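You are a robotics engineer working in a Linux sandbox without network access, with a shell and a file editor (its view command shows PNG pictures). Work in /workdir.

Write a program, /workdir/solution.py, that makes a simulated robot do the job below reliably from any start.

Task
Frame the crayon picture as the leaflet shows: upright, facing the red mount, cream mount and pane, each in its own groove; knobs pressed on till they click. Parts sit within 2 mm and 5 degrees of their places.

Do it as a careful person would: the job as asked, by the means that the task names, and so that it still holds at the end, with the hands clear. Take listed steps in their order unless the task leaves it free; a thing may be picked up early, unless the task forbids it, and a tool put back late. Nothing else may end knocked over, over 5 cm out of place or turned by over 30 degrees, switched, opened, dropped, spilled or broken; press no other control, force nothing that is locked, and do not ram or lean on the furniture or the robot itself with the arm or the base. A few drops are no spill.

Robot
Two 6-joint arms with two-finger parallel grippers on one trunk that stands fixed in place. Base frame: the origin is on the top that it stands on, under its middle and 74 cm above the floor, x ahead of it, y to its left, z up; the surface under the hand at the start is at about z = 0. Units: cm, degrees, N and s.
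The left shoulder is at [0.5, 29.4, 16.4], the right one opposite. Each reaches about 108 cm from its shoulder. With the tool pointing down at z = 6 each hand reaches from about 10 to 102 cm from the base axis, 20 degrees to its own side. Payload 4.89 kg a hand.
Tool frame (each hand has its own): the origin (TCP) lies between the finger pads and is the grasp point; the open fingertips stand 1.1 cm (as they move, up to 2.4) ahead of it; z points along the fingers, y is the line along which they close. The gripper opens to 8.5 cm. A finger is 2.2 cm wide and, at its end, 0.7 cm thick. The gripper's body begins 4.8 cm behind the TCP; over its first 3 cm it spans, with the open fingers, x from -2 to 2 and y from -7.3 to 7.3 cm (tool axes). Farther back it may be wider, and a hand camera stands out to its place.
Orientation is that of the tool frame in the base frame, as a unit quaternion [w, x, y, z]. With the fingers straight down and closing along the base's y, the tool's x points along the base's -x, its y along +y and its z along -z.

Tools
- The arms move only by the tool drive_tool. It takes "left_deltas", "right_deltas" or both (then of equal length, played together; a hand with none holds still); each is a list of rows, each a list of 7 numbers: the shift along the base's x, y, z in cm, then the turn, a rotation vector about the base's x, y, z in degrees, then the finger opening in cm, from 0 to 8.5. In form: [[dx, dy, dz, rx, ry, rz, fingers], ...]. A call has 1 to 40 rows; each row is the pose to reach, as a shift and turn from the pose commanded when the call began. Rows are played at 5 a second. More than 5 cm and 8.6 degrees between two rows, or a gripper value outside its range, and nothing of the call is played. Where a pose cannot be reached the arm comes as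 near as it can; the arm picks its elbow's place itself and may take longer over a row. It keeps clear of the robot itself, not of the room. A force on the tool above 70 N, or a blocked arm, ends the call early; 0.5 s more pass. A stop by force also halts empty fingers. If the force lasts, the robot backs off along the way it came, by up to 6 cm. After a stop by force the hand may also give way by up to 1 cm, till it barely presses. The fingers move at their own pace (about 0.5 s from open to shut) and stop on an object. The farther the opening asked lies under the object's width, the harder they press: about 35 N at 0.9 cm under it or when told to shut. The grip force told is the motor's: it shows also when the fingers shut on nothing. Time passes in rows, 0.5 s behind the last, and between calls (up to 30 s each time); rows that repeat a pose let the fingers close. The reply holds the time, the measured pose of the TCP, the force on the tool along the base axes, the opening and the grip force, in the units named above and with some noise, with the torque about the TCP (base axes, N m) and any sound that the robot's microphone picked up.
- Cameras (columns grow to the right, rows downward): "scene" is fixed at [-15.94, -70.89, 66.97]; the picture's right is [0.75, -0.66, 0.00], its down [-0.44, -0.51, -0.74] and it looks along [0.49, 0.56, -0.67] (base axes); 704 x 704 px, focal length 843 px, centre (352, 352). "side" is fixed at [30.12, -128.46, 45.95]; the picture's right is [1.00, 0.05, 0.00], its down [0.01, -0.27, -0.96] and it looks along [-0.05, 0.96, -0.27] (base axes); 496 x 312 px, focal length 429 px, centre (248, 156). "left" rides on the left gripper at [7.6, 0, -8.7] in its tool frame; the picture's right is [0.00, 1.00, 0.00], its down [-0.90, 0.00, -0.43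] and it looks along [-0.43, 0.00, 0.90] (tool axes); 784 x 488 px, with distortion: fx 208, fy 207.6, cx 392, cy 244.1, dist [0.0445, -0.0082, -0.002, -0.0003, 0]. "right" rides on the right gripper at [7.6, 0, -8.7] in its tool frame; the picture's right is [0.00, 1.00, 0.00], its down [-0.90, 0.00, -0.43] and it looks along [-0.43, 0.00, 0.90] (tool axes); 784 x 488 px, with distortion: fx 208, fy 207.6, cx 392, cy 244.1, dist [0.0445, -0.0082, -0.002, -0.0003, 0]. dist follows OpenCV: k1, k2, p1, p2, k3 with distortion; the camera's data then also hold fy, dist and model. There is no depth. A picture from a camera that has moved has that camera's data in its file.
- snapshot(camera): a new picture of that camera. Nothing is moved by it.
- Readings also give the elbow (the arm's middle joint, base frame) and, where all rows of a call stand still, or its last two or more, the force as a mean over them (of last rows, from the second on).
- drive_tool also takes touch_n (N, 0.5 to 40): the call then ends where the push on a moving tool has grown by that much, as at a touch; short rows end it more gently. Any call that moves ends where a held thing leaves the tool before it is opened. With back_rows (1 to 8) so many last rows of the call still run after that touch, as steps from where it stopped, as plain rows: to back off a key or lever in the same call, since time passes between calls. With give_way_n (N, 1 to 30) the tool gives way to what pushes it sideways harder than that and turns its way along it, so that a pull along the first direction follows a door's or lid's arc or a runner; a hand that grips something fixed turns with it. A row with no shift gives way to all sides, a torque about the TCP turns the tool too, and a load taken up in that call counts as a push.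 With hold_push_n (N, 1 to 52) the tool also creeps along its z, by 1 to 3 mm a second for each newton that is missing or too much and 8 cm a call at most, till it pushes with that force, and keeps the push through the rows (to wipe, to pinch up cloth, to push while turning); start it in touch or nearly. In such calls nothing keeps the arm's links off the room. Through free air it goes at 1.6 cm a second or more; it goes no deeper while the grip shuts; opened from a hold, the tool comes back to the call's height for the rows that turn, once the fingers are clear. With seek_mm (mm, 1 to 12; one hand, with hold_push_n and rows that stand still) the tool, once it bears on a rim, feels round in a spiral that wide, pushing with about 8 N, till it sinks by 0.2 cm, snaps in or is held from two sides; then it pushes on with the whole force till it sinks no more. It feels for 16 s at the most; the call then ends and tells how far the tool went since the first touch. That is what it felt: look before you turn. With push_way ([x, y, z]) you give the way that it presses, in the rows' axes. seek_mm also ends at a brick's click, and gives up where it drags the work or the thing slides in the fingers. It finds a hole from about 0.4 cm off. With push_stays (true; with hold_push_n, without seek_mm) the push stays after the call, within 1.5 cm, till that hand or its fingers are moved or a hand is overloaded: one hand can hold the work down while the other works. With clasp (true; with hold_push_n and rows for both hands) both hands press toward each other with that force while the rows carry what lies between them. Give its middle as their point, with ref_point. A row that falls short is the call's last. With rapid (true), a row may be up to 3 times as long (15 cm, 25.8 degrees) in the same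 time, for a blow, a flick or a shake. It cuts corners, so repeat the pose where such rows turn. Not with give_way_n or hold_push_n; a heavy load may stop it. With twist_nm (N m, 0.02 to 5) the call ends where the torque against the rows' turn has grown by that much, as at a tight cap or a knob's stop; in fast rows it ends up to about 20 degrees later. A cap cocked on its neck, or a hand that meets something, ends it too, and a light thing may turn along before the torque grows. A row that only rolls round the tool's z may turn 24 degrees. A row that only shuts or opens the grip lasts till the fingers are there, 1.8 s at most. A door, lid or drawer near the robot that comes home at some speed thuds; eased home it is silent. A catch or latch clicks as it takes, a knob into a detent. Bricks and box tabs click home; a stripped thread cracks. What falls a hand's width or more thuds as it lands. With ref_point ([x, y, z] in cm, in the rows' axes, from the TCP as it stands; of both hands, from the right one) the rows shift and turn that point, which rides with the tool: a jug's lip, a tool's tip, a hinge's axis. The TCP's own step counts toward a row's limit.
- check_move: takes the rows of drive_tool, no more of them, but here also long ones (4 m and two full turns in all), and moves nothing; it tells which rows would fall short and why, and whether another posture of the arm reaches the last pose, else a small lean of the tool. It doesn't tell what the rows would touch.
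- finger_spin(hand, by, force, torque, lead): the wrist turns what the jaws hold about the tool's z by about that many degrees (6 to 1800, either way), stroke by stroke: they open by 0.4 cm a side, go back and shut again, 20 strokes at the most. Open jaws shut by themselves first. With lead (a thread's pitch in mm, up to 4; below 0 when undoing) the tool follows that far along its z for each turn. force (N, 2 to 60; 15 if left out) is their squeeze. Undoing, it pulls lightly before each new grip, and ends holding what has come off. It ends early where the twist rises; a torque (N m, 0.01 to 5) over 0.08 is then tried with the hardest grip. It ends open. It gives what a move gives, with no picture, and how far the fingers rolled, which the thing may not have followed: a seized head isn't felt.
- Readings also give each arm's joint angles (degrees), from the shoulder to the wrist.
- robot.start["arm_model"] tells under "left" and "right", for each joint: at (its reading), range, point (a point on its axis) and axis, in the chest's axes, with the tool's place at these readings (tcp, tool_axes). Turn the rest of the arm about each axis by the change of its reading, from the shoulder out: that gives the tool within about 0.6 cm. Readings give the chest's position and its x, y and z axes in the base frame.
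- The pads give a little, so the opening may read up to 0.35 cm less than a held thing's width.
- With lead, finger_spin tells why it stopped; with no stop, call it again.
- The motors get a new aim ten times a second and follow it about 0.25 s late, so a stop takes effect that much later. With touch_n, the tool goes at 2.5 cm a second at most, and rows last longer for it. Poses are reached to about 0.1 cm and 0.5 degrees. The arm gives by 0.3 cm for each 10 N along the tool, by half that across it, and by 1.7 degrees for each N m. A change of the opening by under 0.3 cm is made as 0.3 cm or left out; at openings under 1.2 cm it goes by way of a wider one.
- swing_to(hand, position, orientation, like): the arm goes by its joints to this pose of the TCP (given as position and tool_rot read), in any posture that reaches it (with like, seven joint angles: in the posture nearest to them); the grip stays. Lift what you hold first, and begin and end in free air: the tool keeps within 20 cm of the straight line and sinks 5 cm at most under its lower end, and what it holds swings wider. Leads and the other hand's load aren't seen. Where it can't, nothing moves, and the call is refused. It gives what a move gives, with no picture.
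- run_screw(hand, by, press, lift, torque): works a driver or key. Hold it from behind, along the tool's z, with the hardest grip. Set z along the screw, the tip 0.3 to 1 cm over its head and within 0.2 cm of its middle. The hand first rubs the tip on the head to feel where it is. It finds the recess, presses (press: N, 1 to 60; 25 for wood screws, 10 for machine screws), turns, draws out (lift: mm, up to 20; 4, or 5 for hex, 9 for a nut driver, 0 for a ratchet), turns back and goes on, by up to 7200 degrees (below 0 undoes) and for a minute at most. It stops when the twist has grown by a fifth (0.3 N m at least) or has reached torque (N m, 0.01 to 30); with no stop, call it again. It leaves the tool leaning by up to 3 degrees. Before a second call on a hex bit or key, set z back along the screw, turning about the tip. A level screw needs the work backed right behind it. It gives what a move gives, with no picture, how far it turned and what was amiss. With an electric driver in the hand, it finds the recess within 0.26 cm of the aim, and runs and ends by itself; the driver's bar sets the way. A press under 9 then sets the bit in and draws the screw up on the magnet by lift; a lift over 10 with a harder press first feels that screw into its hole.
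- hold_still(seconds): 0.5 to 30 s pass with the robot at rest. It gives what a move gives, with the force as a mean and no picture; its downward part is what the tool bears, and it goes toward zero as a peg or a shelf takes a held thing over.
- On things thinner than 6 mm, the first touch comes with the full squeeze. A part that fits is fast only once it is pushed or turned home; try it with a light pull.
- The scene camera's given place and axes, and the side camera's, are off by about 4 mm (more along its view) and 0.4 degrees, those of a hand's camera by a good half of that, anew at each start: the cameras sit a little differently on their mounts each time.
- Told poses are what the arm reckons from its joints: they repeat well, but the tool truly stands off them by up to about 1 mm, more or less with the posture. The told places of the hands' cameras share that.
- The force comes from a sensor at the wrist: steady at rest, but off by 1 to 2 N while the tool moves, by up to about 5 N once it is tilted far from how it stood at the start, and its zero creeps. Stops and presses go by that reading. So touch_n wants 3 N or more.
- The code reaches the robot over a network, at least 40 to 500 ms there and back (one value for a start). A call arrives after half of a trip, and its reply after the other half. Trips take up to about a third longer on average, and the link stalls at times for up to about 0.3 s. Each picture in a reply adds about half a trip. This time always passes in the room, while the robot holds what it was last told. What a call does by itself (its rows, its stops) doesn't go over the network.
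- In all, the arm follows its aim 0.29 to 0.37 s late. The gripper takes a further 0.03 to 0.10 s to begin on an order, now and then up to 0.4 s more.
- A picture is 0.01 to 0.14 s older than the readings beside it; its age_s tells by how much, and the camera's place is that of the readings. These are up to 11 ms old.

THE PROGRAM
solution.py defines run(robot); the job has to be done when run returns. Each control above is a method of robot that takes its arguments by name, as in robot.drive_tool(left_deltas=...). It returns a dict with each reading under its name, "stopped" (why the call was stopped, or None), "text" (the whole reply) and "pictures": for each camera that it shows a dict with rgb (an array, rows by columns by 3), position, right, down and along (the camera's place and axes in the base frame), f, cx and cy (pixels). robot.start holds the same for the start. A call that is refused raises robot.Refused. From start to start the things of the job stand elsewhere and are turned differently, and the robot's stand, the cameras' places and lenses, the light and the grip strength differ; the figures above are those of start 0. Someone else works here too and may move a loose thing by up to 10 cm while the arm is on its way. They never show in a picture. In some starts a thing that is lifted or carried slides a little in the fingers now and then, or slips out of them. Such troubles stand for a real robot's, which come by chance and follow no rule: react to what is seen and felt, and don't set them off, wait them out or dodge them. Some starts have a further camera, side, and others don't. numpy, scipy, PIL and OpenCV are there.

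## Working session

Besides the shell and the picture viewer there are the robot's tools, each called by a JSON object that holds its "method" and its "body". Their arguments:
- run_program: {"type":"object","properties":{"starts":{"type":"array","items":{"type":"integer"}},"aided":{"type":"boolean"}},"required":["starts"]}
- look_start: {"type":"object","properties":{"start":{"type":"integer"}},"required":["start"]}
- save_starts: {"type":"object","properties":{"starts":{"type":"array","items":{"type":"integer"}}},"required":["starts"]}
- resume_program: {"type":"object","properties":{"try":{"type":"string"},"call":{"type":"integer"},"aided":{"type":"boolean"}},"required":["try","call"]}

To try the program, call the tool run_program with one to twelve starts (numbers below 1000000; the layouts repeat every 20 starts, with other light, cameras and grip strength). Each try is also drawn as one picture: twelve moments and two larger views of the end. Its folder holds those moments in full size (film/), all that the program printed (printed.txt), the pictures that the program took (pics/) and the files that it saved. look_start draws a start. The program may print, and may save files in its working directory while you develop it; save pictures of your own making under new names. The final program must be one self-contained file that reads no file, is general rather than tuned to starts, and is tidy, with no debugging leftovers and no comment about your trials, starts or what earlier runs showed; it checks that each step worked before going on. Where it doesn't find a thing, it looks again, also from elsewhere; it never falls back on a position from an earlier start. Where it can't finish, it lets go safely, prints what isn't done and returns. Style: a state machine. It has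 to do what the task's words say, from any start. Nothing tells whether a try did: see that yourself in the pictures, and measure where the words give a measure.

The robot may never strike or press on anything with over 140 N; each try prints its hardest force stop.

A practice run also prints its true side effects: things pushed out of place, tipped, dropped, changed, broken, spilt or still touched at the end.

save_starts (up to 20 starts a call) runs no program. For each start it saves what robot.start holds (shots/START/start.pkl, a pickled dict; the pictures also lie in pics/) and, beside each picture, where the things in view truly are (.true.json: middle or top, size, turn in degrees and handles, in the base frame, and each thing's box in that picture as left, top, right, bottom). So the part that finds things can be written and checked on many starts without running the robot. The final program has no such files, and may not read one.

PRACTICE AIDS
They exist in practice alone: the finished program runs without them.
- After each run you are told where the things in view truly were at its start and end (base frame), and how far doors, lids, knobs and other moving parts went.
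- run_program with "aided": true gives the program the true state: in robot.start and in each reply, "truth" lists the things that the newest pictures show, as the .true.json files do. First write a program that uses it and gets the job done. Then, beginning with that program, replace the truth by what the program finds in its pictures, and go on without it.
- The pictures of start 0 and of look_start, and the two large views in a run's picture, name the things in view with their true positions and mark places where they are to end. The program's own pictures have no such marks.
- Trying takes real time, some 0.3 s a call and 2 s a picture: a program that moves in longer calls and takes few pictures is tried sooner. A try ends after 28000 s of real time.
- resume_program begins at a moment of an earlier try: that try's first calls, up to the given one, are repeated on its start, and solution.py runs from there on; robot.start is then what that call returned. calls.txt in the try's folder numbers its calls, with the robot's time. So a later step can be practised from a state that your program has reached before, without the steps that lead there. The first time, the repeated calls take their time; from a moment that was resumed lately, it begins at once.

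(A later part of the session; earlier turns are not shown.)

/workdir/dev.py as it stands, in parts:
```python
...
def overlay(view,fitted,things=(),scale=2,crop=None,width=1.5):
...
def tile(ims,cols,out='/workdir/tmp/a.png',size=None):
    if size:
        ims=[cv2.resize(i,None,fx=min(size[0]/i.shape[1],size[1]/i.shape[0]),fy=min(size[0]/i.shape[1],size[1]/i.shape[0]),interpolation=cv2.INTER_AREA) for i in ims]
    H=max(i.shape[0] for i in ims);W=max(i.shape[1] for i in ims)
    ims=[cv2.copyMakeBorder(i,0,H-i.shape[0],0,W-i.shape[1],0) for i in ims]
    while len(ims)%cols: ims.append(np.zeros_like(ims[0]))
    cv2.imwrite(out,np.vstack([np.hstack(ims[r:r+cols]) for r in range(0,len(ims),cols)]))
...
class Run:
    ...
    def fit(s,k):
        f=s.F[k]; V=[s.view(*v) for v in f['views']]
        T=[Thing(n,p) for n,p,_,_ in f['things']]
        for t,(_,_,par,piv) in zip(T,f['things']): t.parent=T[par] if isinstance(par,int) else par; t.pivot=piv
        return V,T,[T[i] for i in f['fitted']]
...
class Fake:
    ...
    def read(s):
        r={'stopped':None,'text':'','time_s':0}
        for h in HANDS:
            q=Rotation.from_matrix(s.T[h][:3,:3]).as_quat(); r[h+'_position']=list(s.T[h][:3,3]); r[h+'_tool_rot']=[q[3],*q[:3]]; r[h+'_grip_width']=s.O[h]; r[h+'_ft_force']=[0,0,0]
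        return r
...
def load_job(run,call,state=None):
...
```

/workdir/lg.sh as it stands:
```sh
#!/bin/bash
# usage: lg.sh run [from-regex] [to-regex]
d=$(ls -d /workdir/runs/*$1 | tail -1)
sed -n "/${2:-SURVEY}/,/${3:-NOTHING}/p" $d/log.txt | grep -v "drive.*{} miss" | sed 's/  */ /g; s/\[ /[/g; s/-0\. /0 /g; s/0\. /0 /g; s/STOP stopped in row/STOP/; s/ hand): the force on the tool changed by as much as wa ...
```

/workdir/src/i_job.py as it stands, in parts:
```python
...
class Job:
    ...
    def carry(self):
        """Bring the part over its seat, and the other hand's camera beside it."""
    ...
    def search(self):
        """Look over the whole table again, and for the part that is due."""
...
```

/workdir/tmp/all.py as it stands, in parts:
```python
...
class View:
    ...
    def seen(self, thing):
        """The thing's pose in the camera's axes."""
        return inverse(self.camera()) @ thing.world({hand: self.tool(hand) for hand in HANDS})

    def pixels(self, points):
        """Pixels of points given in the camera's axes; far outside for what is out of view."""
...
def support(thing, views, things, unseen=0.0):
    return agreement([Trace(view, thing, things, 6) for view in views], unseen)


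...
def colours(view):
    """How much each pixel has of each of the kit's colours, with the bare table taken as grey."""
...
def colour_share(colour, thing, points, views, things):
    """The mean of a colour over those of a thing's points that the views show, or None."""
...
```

```bash
cd /workdir && W=200 ./lg.sh 049_start508 "APPROACH picture" "APPROACH red" | grep -v "fit#" | head -90
```

```text
 224.1 == APPROACH picture left call 93 cpu 30
 239.2 drive left {'touch_n': 5} miss [0.04 -0.01 0 -0.02 -0.01 -0.05] F [0 0.2 0.8] open 2.60 
 244.4 == GRASP picture left call 103 cpu 31
 245.8 rest [-0.1 0 0.8]
 252.0 drive left {'touch_n': 15} rel [18.14 27.69 0.01 0.01 0.01 40.06] F [-0.1 0 0 ] open 0.20 
 253.3 rest [-0.3 0.2 -0.1]
 255.7 drive left {'touch_n': 15} rel [18.12 27.69 3.05 0.01 0.01 40.06] F [-0.3 0.1 0.1] open 0.20 
 255.7 == CARRY picture left call 109 cpu 31
 267.2 == ALIGN picture left call 112 cpu 32
 267.2 joint#145 [31, 32] foot 0.79 [-0.06 0.07 0.09 -0.01 0 0.03] | picture 0.86 [-0.02 0 -0.07 0.04 -0.11 -0.04] | post 0.78 [0.01 0.01 0 -0.03 0.02 0.44] | post 0.69 [-0.01 -0.02 0.01 0.03 0.01 -0.
 267.2 joint#146 [31, 32] foot 0.79 [-0.06 -0.13 0.09 -0.01 0 0.03] | picture 0.86 [-0.02 0 -0.06 0.04 -0.1 -0.03] | post 0.77 [0.02 0.01 0 -0.04 0.03 0.47] | post 0.69 [-0.01 -0.01 0.01 0.03 0.01 -0.
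 267.2 joint#147 [31, 32] foot 0.79 [-0.06 0.27 0.09 -0.01 0 0.03] | picture 0.86 [-0.02 0 -0.07 0.04 -0.1 -0.04] | post 0.77 [0.02 0.01 0 -0.03 0.03 0.46] | post 0.69 [-0.01 -0.02 0.01 0.03 0.01 -0.2
 267.2 joint#148 [31, 32] foot 0.79 [-0.26 0.07 0.09 -0.01 0 0.03] | picture 0.86 [-0.02 0 -0.07 0.04 -0.1 -0.04] | post 0.77 [0.02 0.01 0 -0.04 0.03 0.46] | post 0.69 [-0.01 -0.02 0.01 0.03 0.01 -0.3
 267.2 joint#149 [31, 32] foot 0.79 [0.14 0.07 0.09 -0.01 0 0.03] | picture 0.86 [-0.01 0 -0.06 0.04 -0.1 -0.04] | post 0.77 [0.02 0.01 0 -0.03 0.03 0.46] | post 0.69 [0 -0.02 0.01 0.03 0.01 -0.3 ] of
 273.4 drive left {'touch_n': 6} rel [-0.03 -3.55 17.02 -0.12 -0.11 -0.15] F [-0.3 0.2 0.3] open 0.20 
 273.4 joint#199 [33, 34] foot 0.78 [-0.07 0.06 0.08 0 0 0.07] | picture 0.85 [-0.01 0 -0.06 0.04 -0.12 -0.04] | post 0.78 [0 0 0 -0.02 -0.01 0.38] | post 0.68 [-0.01 -0.01 0.01 0.03 0 -0.32] off [0.0
 273.4 joint#200 [33, 34] foot 0.78 [-0.07 -0.14 0.08 0 0 0.05] | picture 0.85 [-0.01 0 -0.06 0.03 -0.12 -0.04] | post 0.78 [0 0 0 -0.03 -0.01 0.38] | post 0.68 [-0.01 -0.01 0.01 0.03 0 -0.31] off [0.
 273.4 joint#201 [33, 34] foot 0.78 [-0.07 0.26 0.08 0 0 0.06] | picture 0.85 [-0.01 0 -0.06 0.03 -0.12 -0.04] | post 0.78 [0 0 0 -0.02 -0.01 0.38] | post 0.67 [-0.01 -0.01 0.01 0.03 0 -0.32] off [0.0
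 273.4 joint#202 [33, 34] foot 0.78 [-0.27 0.06 0.08 0 0 0.07] | picture 0.85 [-0.01 0.01 -0.06 0.05 -0.12 -0.05] | post 0.77 [0 0 0 -0.02 -0.01 0.38] | post 0.67 [-0.01 -0.01 0.01 0.03 0 -0.32] off [
 273.4 joint#203 [33, 34] foot 0.78 [0.13 0.06 0.08 0 0 0.06] | picture 0.85 [-0.01 0 -0.06 0.05 -0.14 -0.04] | post 0.78 [0 0 0 -0.03 -0.01 0.37] | post 0.68 [-0.01 -0.01 0.01 0.03 0 -0.31] off [0.01
 281.1 drive left {'touch_n': 4} rel [0.05 0.03 17. 0.11 -0.08 -0.04] F [0 -0.5 0.1] open 0.20 
 286.9 drive left {'touch_n': 3} rel [0.01 0.06 12.7 0.11 -0.08 -0.04] F [-0.4 0 0.8] open 0.20 
 286.9 == INSERT picture left call 120 cpu 41
 289.1 drive left {'touch_n': 4} rel [0.1 0.01 12.47 0.02 -0.56 0.1 ] F [-0.5 -0.2 1.2] open 0.20 STOP 7 (left) touch
 289.1 !! TROUBLE the picture did not go in
 289.1 == RECOVER picture left call 121 cpu 41
 290.7 drive left {} rel [0.09 -0.01 12.47 -0.08 -0.51 0.09] F [-0.5 0.1 0.8] open 0.20 
 293.1 drive left {'touch_n': 20} rel [0.01 0.08 13.98 0.21 -0.13 -0.03] F [-0.2 0.3 -0.2] open 0.20 
 295.3 drive left {'touch_n': 15} rel [0.02 0.08 15.96 0.21 -0.13 -0.03] F [-0.3 -0.3 0 ] open 0.20 
 295.3 == EXAMINE picture left call 124 cpu 41
 315.3 == CARRY picture left call 131 cpu 53
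 333.9 == ALIGN picture left call 134 cpu 54
 333.9 joint#333 [39, 40] foot 0.79 [-0.06 0.07 0.09 0 0 0.07] | picture 0.86 [-0.02 0 -0.09 0.04 -0.06 -0.03] | post 0.77 [0.01 0 0 -0.02 0.03 0.41] | post 0.68 [-0.01 0.01 0 0 0.03 -0.27] off [0.01 
 333.9 joint#334 [39, 40] foot 0.79 [-0.06 -0.13 0.09 0 0 0.06] | picture 0.87 [-0.01 0 -0.09 0.04 -0.06 -0.03] | post 0.77 [0.01 0 0 -0.02 0.02 0.38] | post 0.69 [-0.01 0.01 0 0 0.02 -0.28] off [0.01
 333.9 joint#335 [39, 40] foot 0.79 [-0.06 0.27 0.1 0 0 0.06] | picture 0.87 [-0.02 0 -0.09 0.04 -0.06 -0.04] | post 0.77 [0.01 0 0 -0.02 0.03 0.4 ] | post 0.69 [-0.01 0.01 0 0 0.03 -0.28] off [0.01 0
 333.9 joint#336 [39, 40] foot 0.79 [-0.26 0.07 0.09 0 0 0.07] | picture 0.87 [-0.02 0 -0.09 0.04 -0.05 -0.03] | post 0.77 [0.01 0 0 -0.02 0.02 0.37] | post 0.68 [-0.01 0.01 0 0 0.02 -0.26] off [0.01 
 333.9 joint#337 [39, 40] foot 0.79 [0.14 0.07 0.1 0 0 0.06] | picture 0.86 [-0.02 0 -0.09 0.04 -0.06 -0.04] | post 0.77 [0.01 0 0 -0.02 0.03 0.41] | post 0.68 [-0.01 0.01 0 0 0.02 -0.26] off [0.01 0.
 340.3 drive left {'touch_n': 6} rel [-0.03 -3.4 16.91 0.13 -0.1 -0.15] F [-0.3 -0.1 0.8] open 0.20 
 340.3 joint#387 [41, 42] foot 0.79 [-0.09 0.07 0.08 0 0 0.09] | picture 0.83 [-0.01 0 -0.08 0.04 -0.13 -0.05] | post 0.79 [0 0 0 -0.02 0.01 0.37] | post 0.70 [-0.01 0.01 0 0 0.03 -0.26] off [0.03 0.0
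 340.3 joint#388 [41, 42] foot 0.80 [-0.09 -0.13 0.08 0 0 0.09] | picture 0.83 [-0.01 0 -0.08 0.04 -0.13 -0.05] | post 0.79 [0 0 0 -0.02 0.01 0.37] | post 0.70 [-0.01 0.01 0 0 0.03 -0.26] off [0.03 0.
 340.3 joint#389 [41, 42] foot 0.79 [-0.09 0.27 0.09 0 0 0.09] | picture 0.83 [-0.01 0 -0.08 0.04 -0.13 -0.05] | post 0.79 [0 0 0 -0.02 0.01 0.37] | post 0.70 [-0.01 0.01 0 0 0.03 -0.26] off [0.03 0.0
 340.3 joint#390 [41, 42] foot 0.79 [-0.29 0.07 0.09 0 0 0.09] | picture 0.83 [-0.02 0 -0.08 0.02 -0.12 -0.03] | post 0.79 [0 0 0 -0.02 0.01 0.37] | post 0.70 [-0.01 0.01 0 0 0.03 -0.25] off [0.03 0.0
 340.3 joint#391 [41, 42] foot 0.80 [0.12 0.07 0.09 0 0 0.09] | picture 0.83 [-0.01 0 -0.08 0.04 -0.13 -0.05] | post 0.79 [0 0 0 -0.02 0.01 0.36] | post 0.70 [-0.01 0.01 0 0 0.03 -0.26] off [0.03 0.01
 348.0 drive left {'touch_n': 4} rel [0.04 -0.05 17.05 0.15 -0.02 -0.07] F [-0.3 -0.4 0.5] open 0.20 
 355.0 drive left {'touch_n': 3} rel [0 0.05 12.73 0.15 -0.02 -0.07] F [-0.4 0.1 0.6] open 0.20 
 355.0 == INSERT picture left call 143 cpu 63
 357.1 drive left {'touch_n': 4} rel [0.07 0 12.47 0.12 -0.39 -0.03] F [-0.4 0.1 0.6] open 0.20 STOP 7 (left) touch
 357.1 !! TROUBLE the picture did not go in
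 357.1 == RECOVER picture left call 144 cpu 63
 358.7 drive left {} rel [-0.02 -0.01 12.52 0.09 0.12 -0.03] F [-0.6 0 2.1] open 0.20 
 361.1 drive left {'touch_n': 20} rel [-0.1 0.01 13.98 0.06 0.38 0.08] F [-0.5 -0.2 0.1] open 0.20 
 363.5 drive left {'touch_n': 15} rel [-0.07 0.03 16.52 0.06 0.38 0.08] F [-0.4 0.1 -0.1] open 0.20 
 363.5 == EXAMINE picture left call 147 cpu 63
 385.7 == CARRY picture left call 154 cpu 71
 408.1 == ALIGN picture left call 158 cpu 72
 408.1 joint#536 [46, 47] foot 0.78 [-0.04 -0.05 0 0 0 0.08] | picture 0.83 [0 0.02 0 -0.05 -0.24 -0.23] | post 0.76 [0.01 0 0.01 -0.03 0.01 0.31] | post 0.71 [0.01 -0.02 0.01 0.03 0.01 -0.33] off [0.
 408.1 joint#537 [46, 47] foot 0.78 [-0.03 -0.25 0 0 0 0.09] | picture 0.82 [0 0.02 0.01 -0.04 -0.22 -0.2 ] | post 0.77 [0.01 0 0.01 -0.02 0.01 0.3 ] | post 0.72 [0.01 -0.02 0.01 0.03 0.01 -0.34] off 
 408.1 joint#538 [46, 47] foot 0.78 [-0.04 0.15 -0.01 0 0 0.08] | picture 0.83 [0 0.02 0 -0.06 -0.25 -0.23] | post 0.77 [0.01 0 0.01 -0.03 0.01 0.3 ] | post 0.72 [0.01 -0.02 0.01 0.03 0.01 -0.35] off 
 408.1 joint#539 [46, 47] foot 0.78 [-0.23 -0.05 0 0 0 0.08] | picture 0.83 [0.01 0.02 0.01 -0.05 -0.24 -0.22] | post 0.77 [0.01 0 0.01 -0.03 0.01 0.3 ] | post 0.72 [0.01 -0.02 0.01 0.03 0.01 -0.35] o
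 408.1 joint#540 [46, 47] foot 0.78 [0.17 -0.04 -0.01 0 0 0.08] | picture 0.83 [0 0.02 0.01 -0.05 -0.22 -0.22] | post 0.77 [0.01 0 0.01 -0.03 0.01 0.31] | post 0.71 [0.01 -0.02 0 0.02 0.01 -0.31] off 
 415.1 drive left {'touch_n': 4} rel [-0.1 0.1 17.01 0.28 0.62 0.12] F [0 -0.1 0.4] open 0.20 
 423.5 drive left {'touch_n': 3} rel [0.01 0.08 12.83 0.04 0.24 -0.37] F [-0.8 0.2 0.8] open 0.20 
 427.8 == INSERT picture left call 168 cpu 76
 431.8 drive left {'touch_n': 4} rel [0.03 0.07 11.56 0 0.13 -0.37] F [-0.5 -0.4 0.6] open 0.20 
 440.4 drive left {'touch_n': 4} rel [-0.05 -0.01 0.4 0 0.13 -0.37] F [-0.1 -0.1 0.6] open 0.20 
 442.7 drive left {'touch_n': 4} rel [-0.03 0 0 0.08 0.34 -0.36] F [-0.4 0.3 1.9] open 0.20 STOP 8 (left) touch
 442.7 == RELEASE picture left call 171 cpu 76
 447.2 == VERIFY picture left call 173 cpu 76
 447.2 misfit picture [-0.02 -0.03 0.02 0.27 -0.06 -0.38]
 447.2 == PLAN left call 175 cpu 77
 447.2 plan left red mount grasp [0 0 11.29 0 0 0 ] open 2.6 direct True
 447.2 == APPROACH red mount left call 175 cpu 77
```

```bash
cd /workdir && W=170 ./lg.sh 050_start500 "SEARCH" | grep "fit#.*knob" | sed -n '1,40p' | cut -c1-110; cat > tmp/v4.py <<'EOF'
from dev import *
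import re
R=Run('050_start500'); L=open(R.d+'/log.txt').read().split('\n'); ims=[]
for i,l in enumerate(L):
    if '== APPROACH knob' in l:
        k=next(int(m.group(1)) for l2 in L[i:i+4] if (m:=re.search(r'fit#(\d+) knob',l2)))
        V,T,F=R.fit(k); v=V[0]; v.mount.grey=load_job('050_start500',319).rig.mounts[v.hand].grey
        print(k,support(F[0],V,T),[colour_share(c,F[0],p,V,T) for c,p in F[0].shape.marks])
        p=v.pixels(carry(v.seen(F[0]),(0,0,.85))); crop=(p[0]-60,p[1]-50,p[0]+60,p[1]+50)
        ims.append(overlay(v,F,T,3,crop)); b=(255*colours(v)['brass']).astype(np.uint8)[int(crop[1]):int(crop[3]),int(crop[0]):int(crop[2])]
        ims.append(cv2.resize(cv2.merge([b]*3),None,fx=3,fy=3))
tile(ims,4)
EOF
./py tmp/v4.py
```

```text
 691.1 fit#64 knob [0, 1, 2, 3, 4, 5, 6] 0.60 moved [0.09 0.09 0.22 -0.02 0.83 -0.48]
 691.1 fit#66 knob [0, 1, 2, 3, 4, 5, 6] 0.57 moved [-0.18 -0.03 0.07 -2.16 -0.46 -0.2 ]
 691.1 fit#68 knob [0, 1, 2, 3, 4, 5, 6] 0.71 moved [0.14 0.12 -0.28 0.64 -0.28 -0.05]
 691.1 fit#70 knob [0, 1, 2, 3, 4, 5, 6] 0.00 moved [-0.03 0.25 -0.14 0.31 -0.42 0.46]
 691.1 fit#72 knob [0, 1, 2, 3, 4, 5, 6] 0.00 moved [-0.02 0.07 0.14 -0.25 0.03 0.01]
 766.4 fit#74 knob [12] 0.13 moved [0.1 0.01 0.02 0 0 0 ]
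 825.6 fit#136 knob [13, 14, 15, 16, 17, 18, 19] 0.57 moved [0.02 -0.04 0.17 0.26 -0.45 -0.07]
 825.6 fit#138 knob [13, 14, 15, 16, 17, 18, 19] 0.00 moved [0.32 -0.1 0.32 -0.1 -0.64 -0.1 ]
 825.6 fit#140 knob [13, 14, 15, 16, 17, 18, 19] 0.00 moved [-0.01 -0.07 -0.06 -0.05 0.06 -0.02]
 911.3 fit#142 knob [25] 0.79 moved [0.02 0.06 -0.05 0 0 0 ]
 955.8 fit#146 knob [27, 28, 29] 0.80 moved [0.14 -0.01 -0.06 0 0 0 ]
 955.8 fit#149 knob [27, 28, 29] 0.80 moved [0.01 -0.01 -0.01 0 0 0 ]
 955.8 fit#152 knob [27, 28, 29] 0.62 moved [-0.42 0 -0.2 0 0 0 ]
1040.5 fit#214 knob [30, 31, 32, 33, 34, 35, 36] 0.75 moved [-0.02 0.06 -0.21 -0.28 0.1 0.08]
1040.5 fit#216 knob [30, 31, 32, 33, 34, 35, 36] 0.00 moved [0.19 -0.19 -0.08 -0.24 0.12 -0.13]
1040.5 fit#218 knob [30, 31, 32, 33, 34, 35, 36] 0.00 moved [0.06 0.31 -0.14 0.16 -0.19 -0.01]
1118.1 fit#220 knob [42] 0.89 moved [-0.01 0.02 0.05 0 0 0 ]
1163.9 fit#224 knob [44, 45, 46] 0.82 moved [-0.04 0 0 0 0 0 ]
1163.9 fit#227 knob [44, 45, 46] 0.81 moved [-0.04 0 -0.71 0 0 0 ]
1163.9 fit#230 knob [44, 45, 46] 0.81 moved [0 0 0 0 0 -0.]
1163.9 fit#233 knob [44, 45, 46] 0.35 moved [-0.1 0 -0.03 0 0 0 ]
1163.9 fit#236 knob [44, 45, 46] 0.38 moved [-0.1 0 -0.01 0 0 0 ]
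1163.9 fit#239 knob [44, 45, 46] 0.83 moved [0.4 0 0.33 0 0 0 ]
1235.6 fit#298 knob [47, 48, 49, 50, 51, 52, 53] 0.80 moved [-0.03 0.04 -0.18 -0.38 0.91 0.19]
1235.6 fit#300 knob [47, 48, 49, 50, 51, 52, 53] 0.00 moved [0.22 0.15 0.11 0.3 0.3 0.06]
1235.6 fit#302 knob [47, 48, 49, 50, 51, 52, 53] 0.00 moved [-0.16 0 -0.12 0.12 0.1 0 ]
1312.7 fit#304 knob [59] 0.84 moved [0.02 0.01 0.02 0 0 0 ]
1338.5 fit#311 knob [62, 63] 0.79 moved [0.07 0 -0.14 0 0 0 ]
1338.5 fit#314 knob [62, 63] 0.49 moved [0.17 -0.01 -0.06 0 0 0 ]
1384.7 fit#328 knob [64] 0.59 moved [0.1 0.07 0 0 0 0 ]
1411.4 fit#335 knob [67, 68] 0.74 moved [0.12 0 -0.07 0 0 0 ]
1411.4 fit#338 knob [67, 68] 0.51 moved [-0.21 0 -0.23 0 0 0 ]
1466.7 fit#365 knob [69, 70, 71] 0.74 moved [-0.1 0.08 0.04 0 0 0 ]
1466.7 fit#367 knob [69, 70, 71] 0.74 moved [0.06 0.02 0.04 0 0 0 ]
74 0.6481678312091405 [0.09863097965717316, 1.0]
142 0.7954506587950853 [1.0, 0.7692156434059143]
220 0.8917322101595426 [0.8037909269332886, 0.9092394113540649]
304 0.8406952082943587 [1.0, 1.0]
328 0.5698650223353809 [0.8701034784317017, 1.0]
```

View /workdir/tmp/a.png

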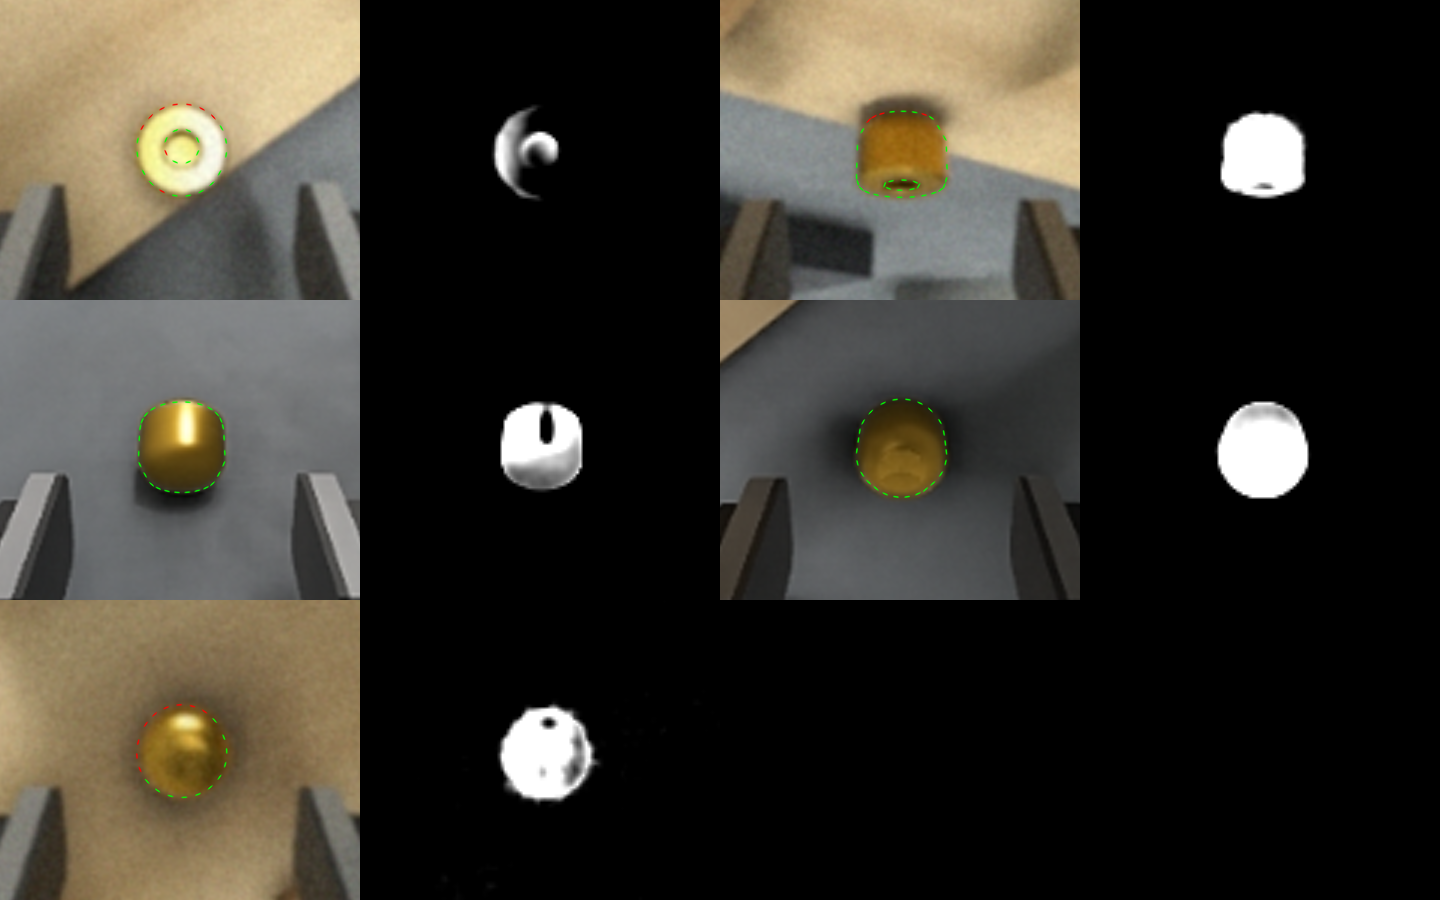

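```bash
cd /workdir && ls && wc -l src/*.py && cat build.py && ls runs | tail -20
```

```text
build.py
dev.py
devsrc
lg.sh
mont.py
pics
py
runs
shots
sm.sh
solution.py
src
src_v1
start0
sub.py
t1.py
t2.py
t3.py
t4.py
tmp
   118 src/a_base.py
   165 src/b_shapes.py
   293 src/c_vision.py
   145 src/d_find.py
   155 src/d_hunt.py
   103 src/e_arm.py
   297 src/f_rig.py
   411 src/g_scout.py
   361 src/h_plan.py
   542 src/i_job.py
  2590 total
import glob,sys,pickle,base64
src=''.join(open(f).read() for f in sorted(glob.glob('/workdir/src/*.py')))
for f in sys.argv[1:]:
    if f.startswith('@'):
        run,call,*name=f[1:].split(':'); S=pickle.load(open(glob.glob('/workdir/runs/*'+run)[-1]+'/states.pkl','rb'))
        n,st,data=[s for s in S if s[0]==int(call) and (not name or s[1]==name[0])][0]; print('resume',n,st)
        src+='\nRESUME=%r\n'%((n,name[1] if len(name)>1 else st,base64.b64encode(data)),)
    elif '=' in f: src+='\n'+f+'\n'
    else: src+='\n\n'+open('/workdir/devsrc/'+f+'.py').read()
compile(src,'solution.py','exec')
open('/workdir/solution.py','w').write(src)
print(len(src.splitlines()),'lines')
048_start315
048_start316
048_start317
048_start318
048_start319
048_start421
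048_start442
049_start500
049_start501
049_start502
049_start503
049_start504
049_start505
049_start506
049_start507
049_start508
049_start509
049_start510
049_start511
050_start500
```

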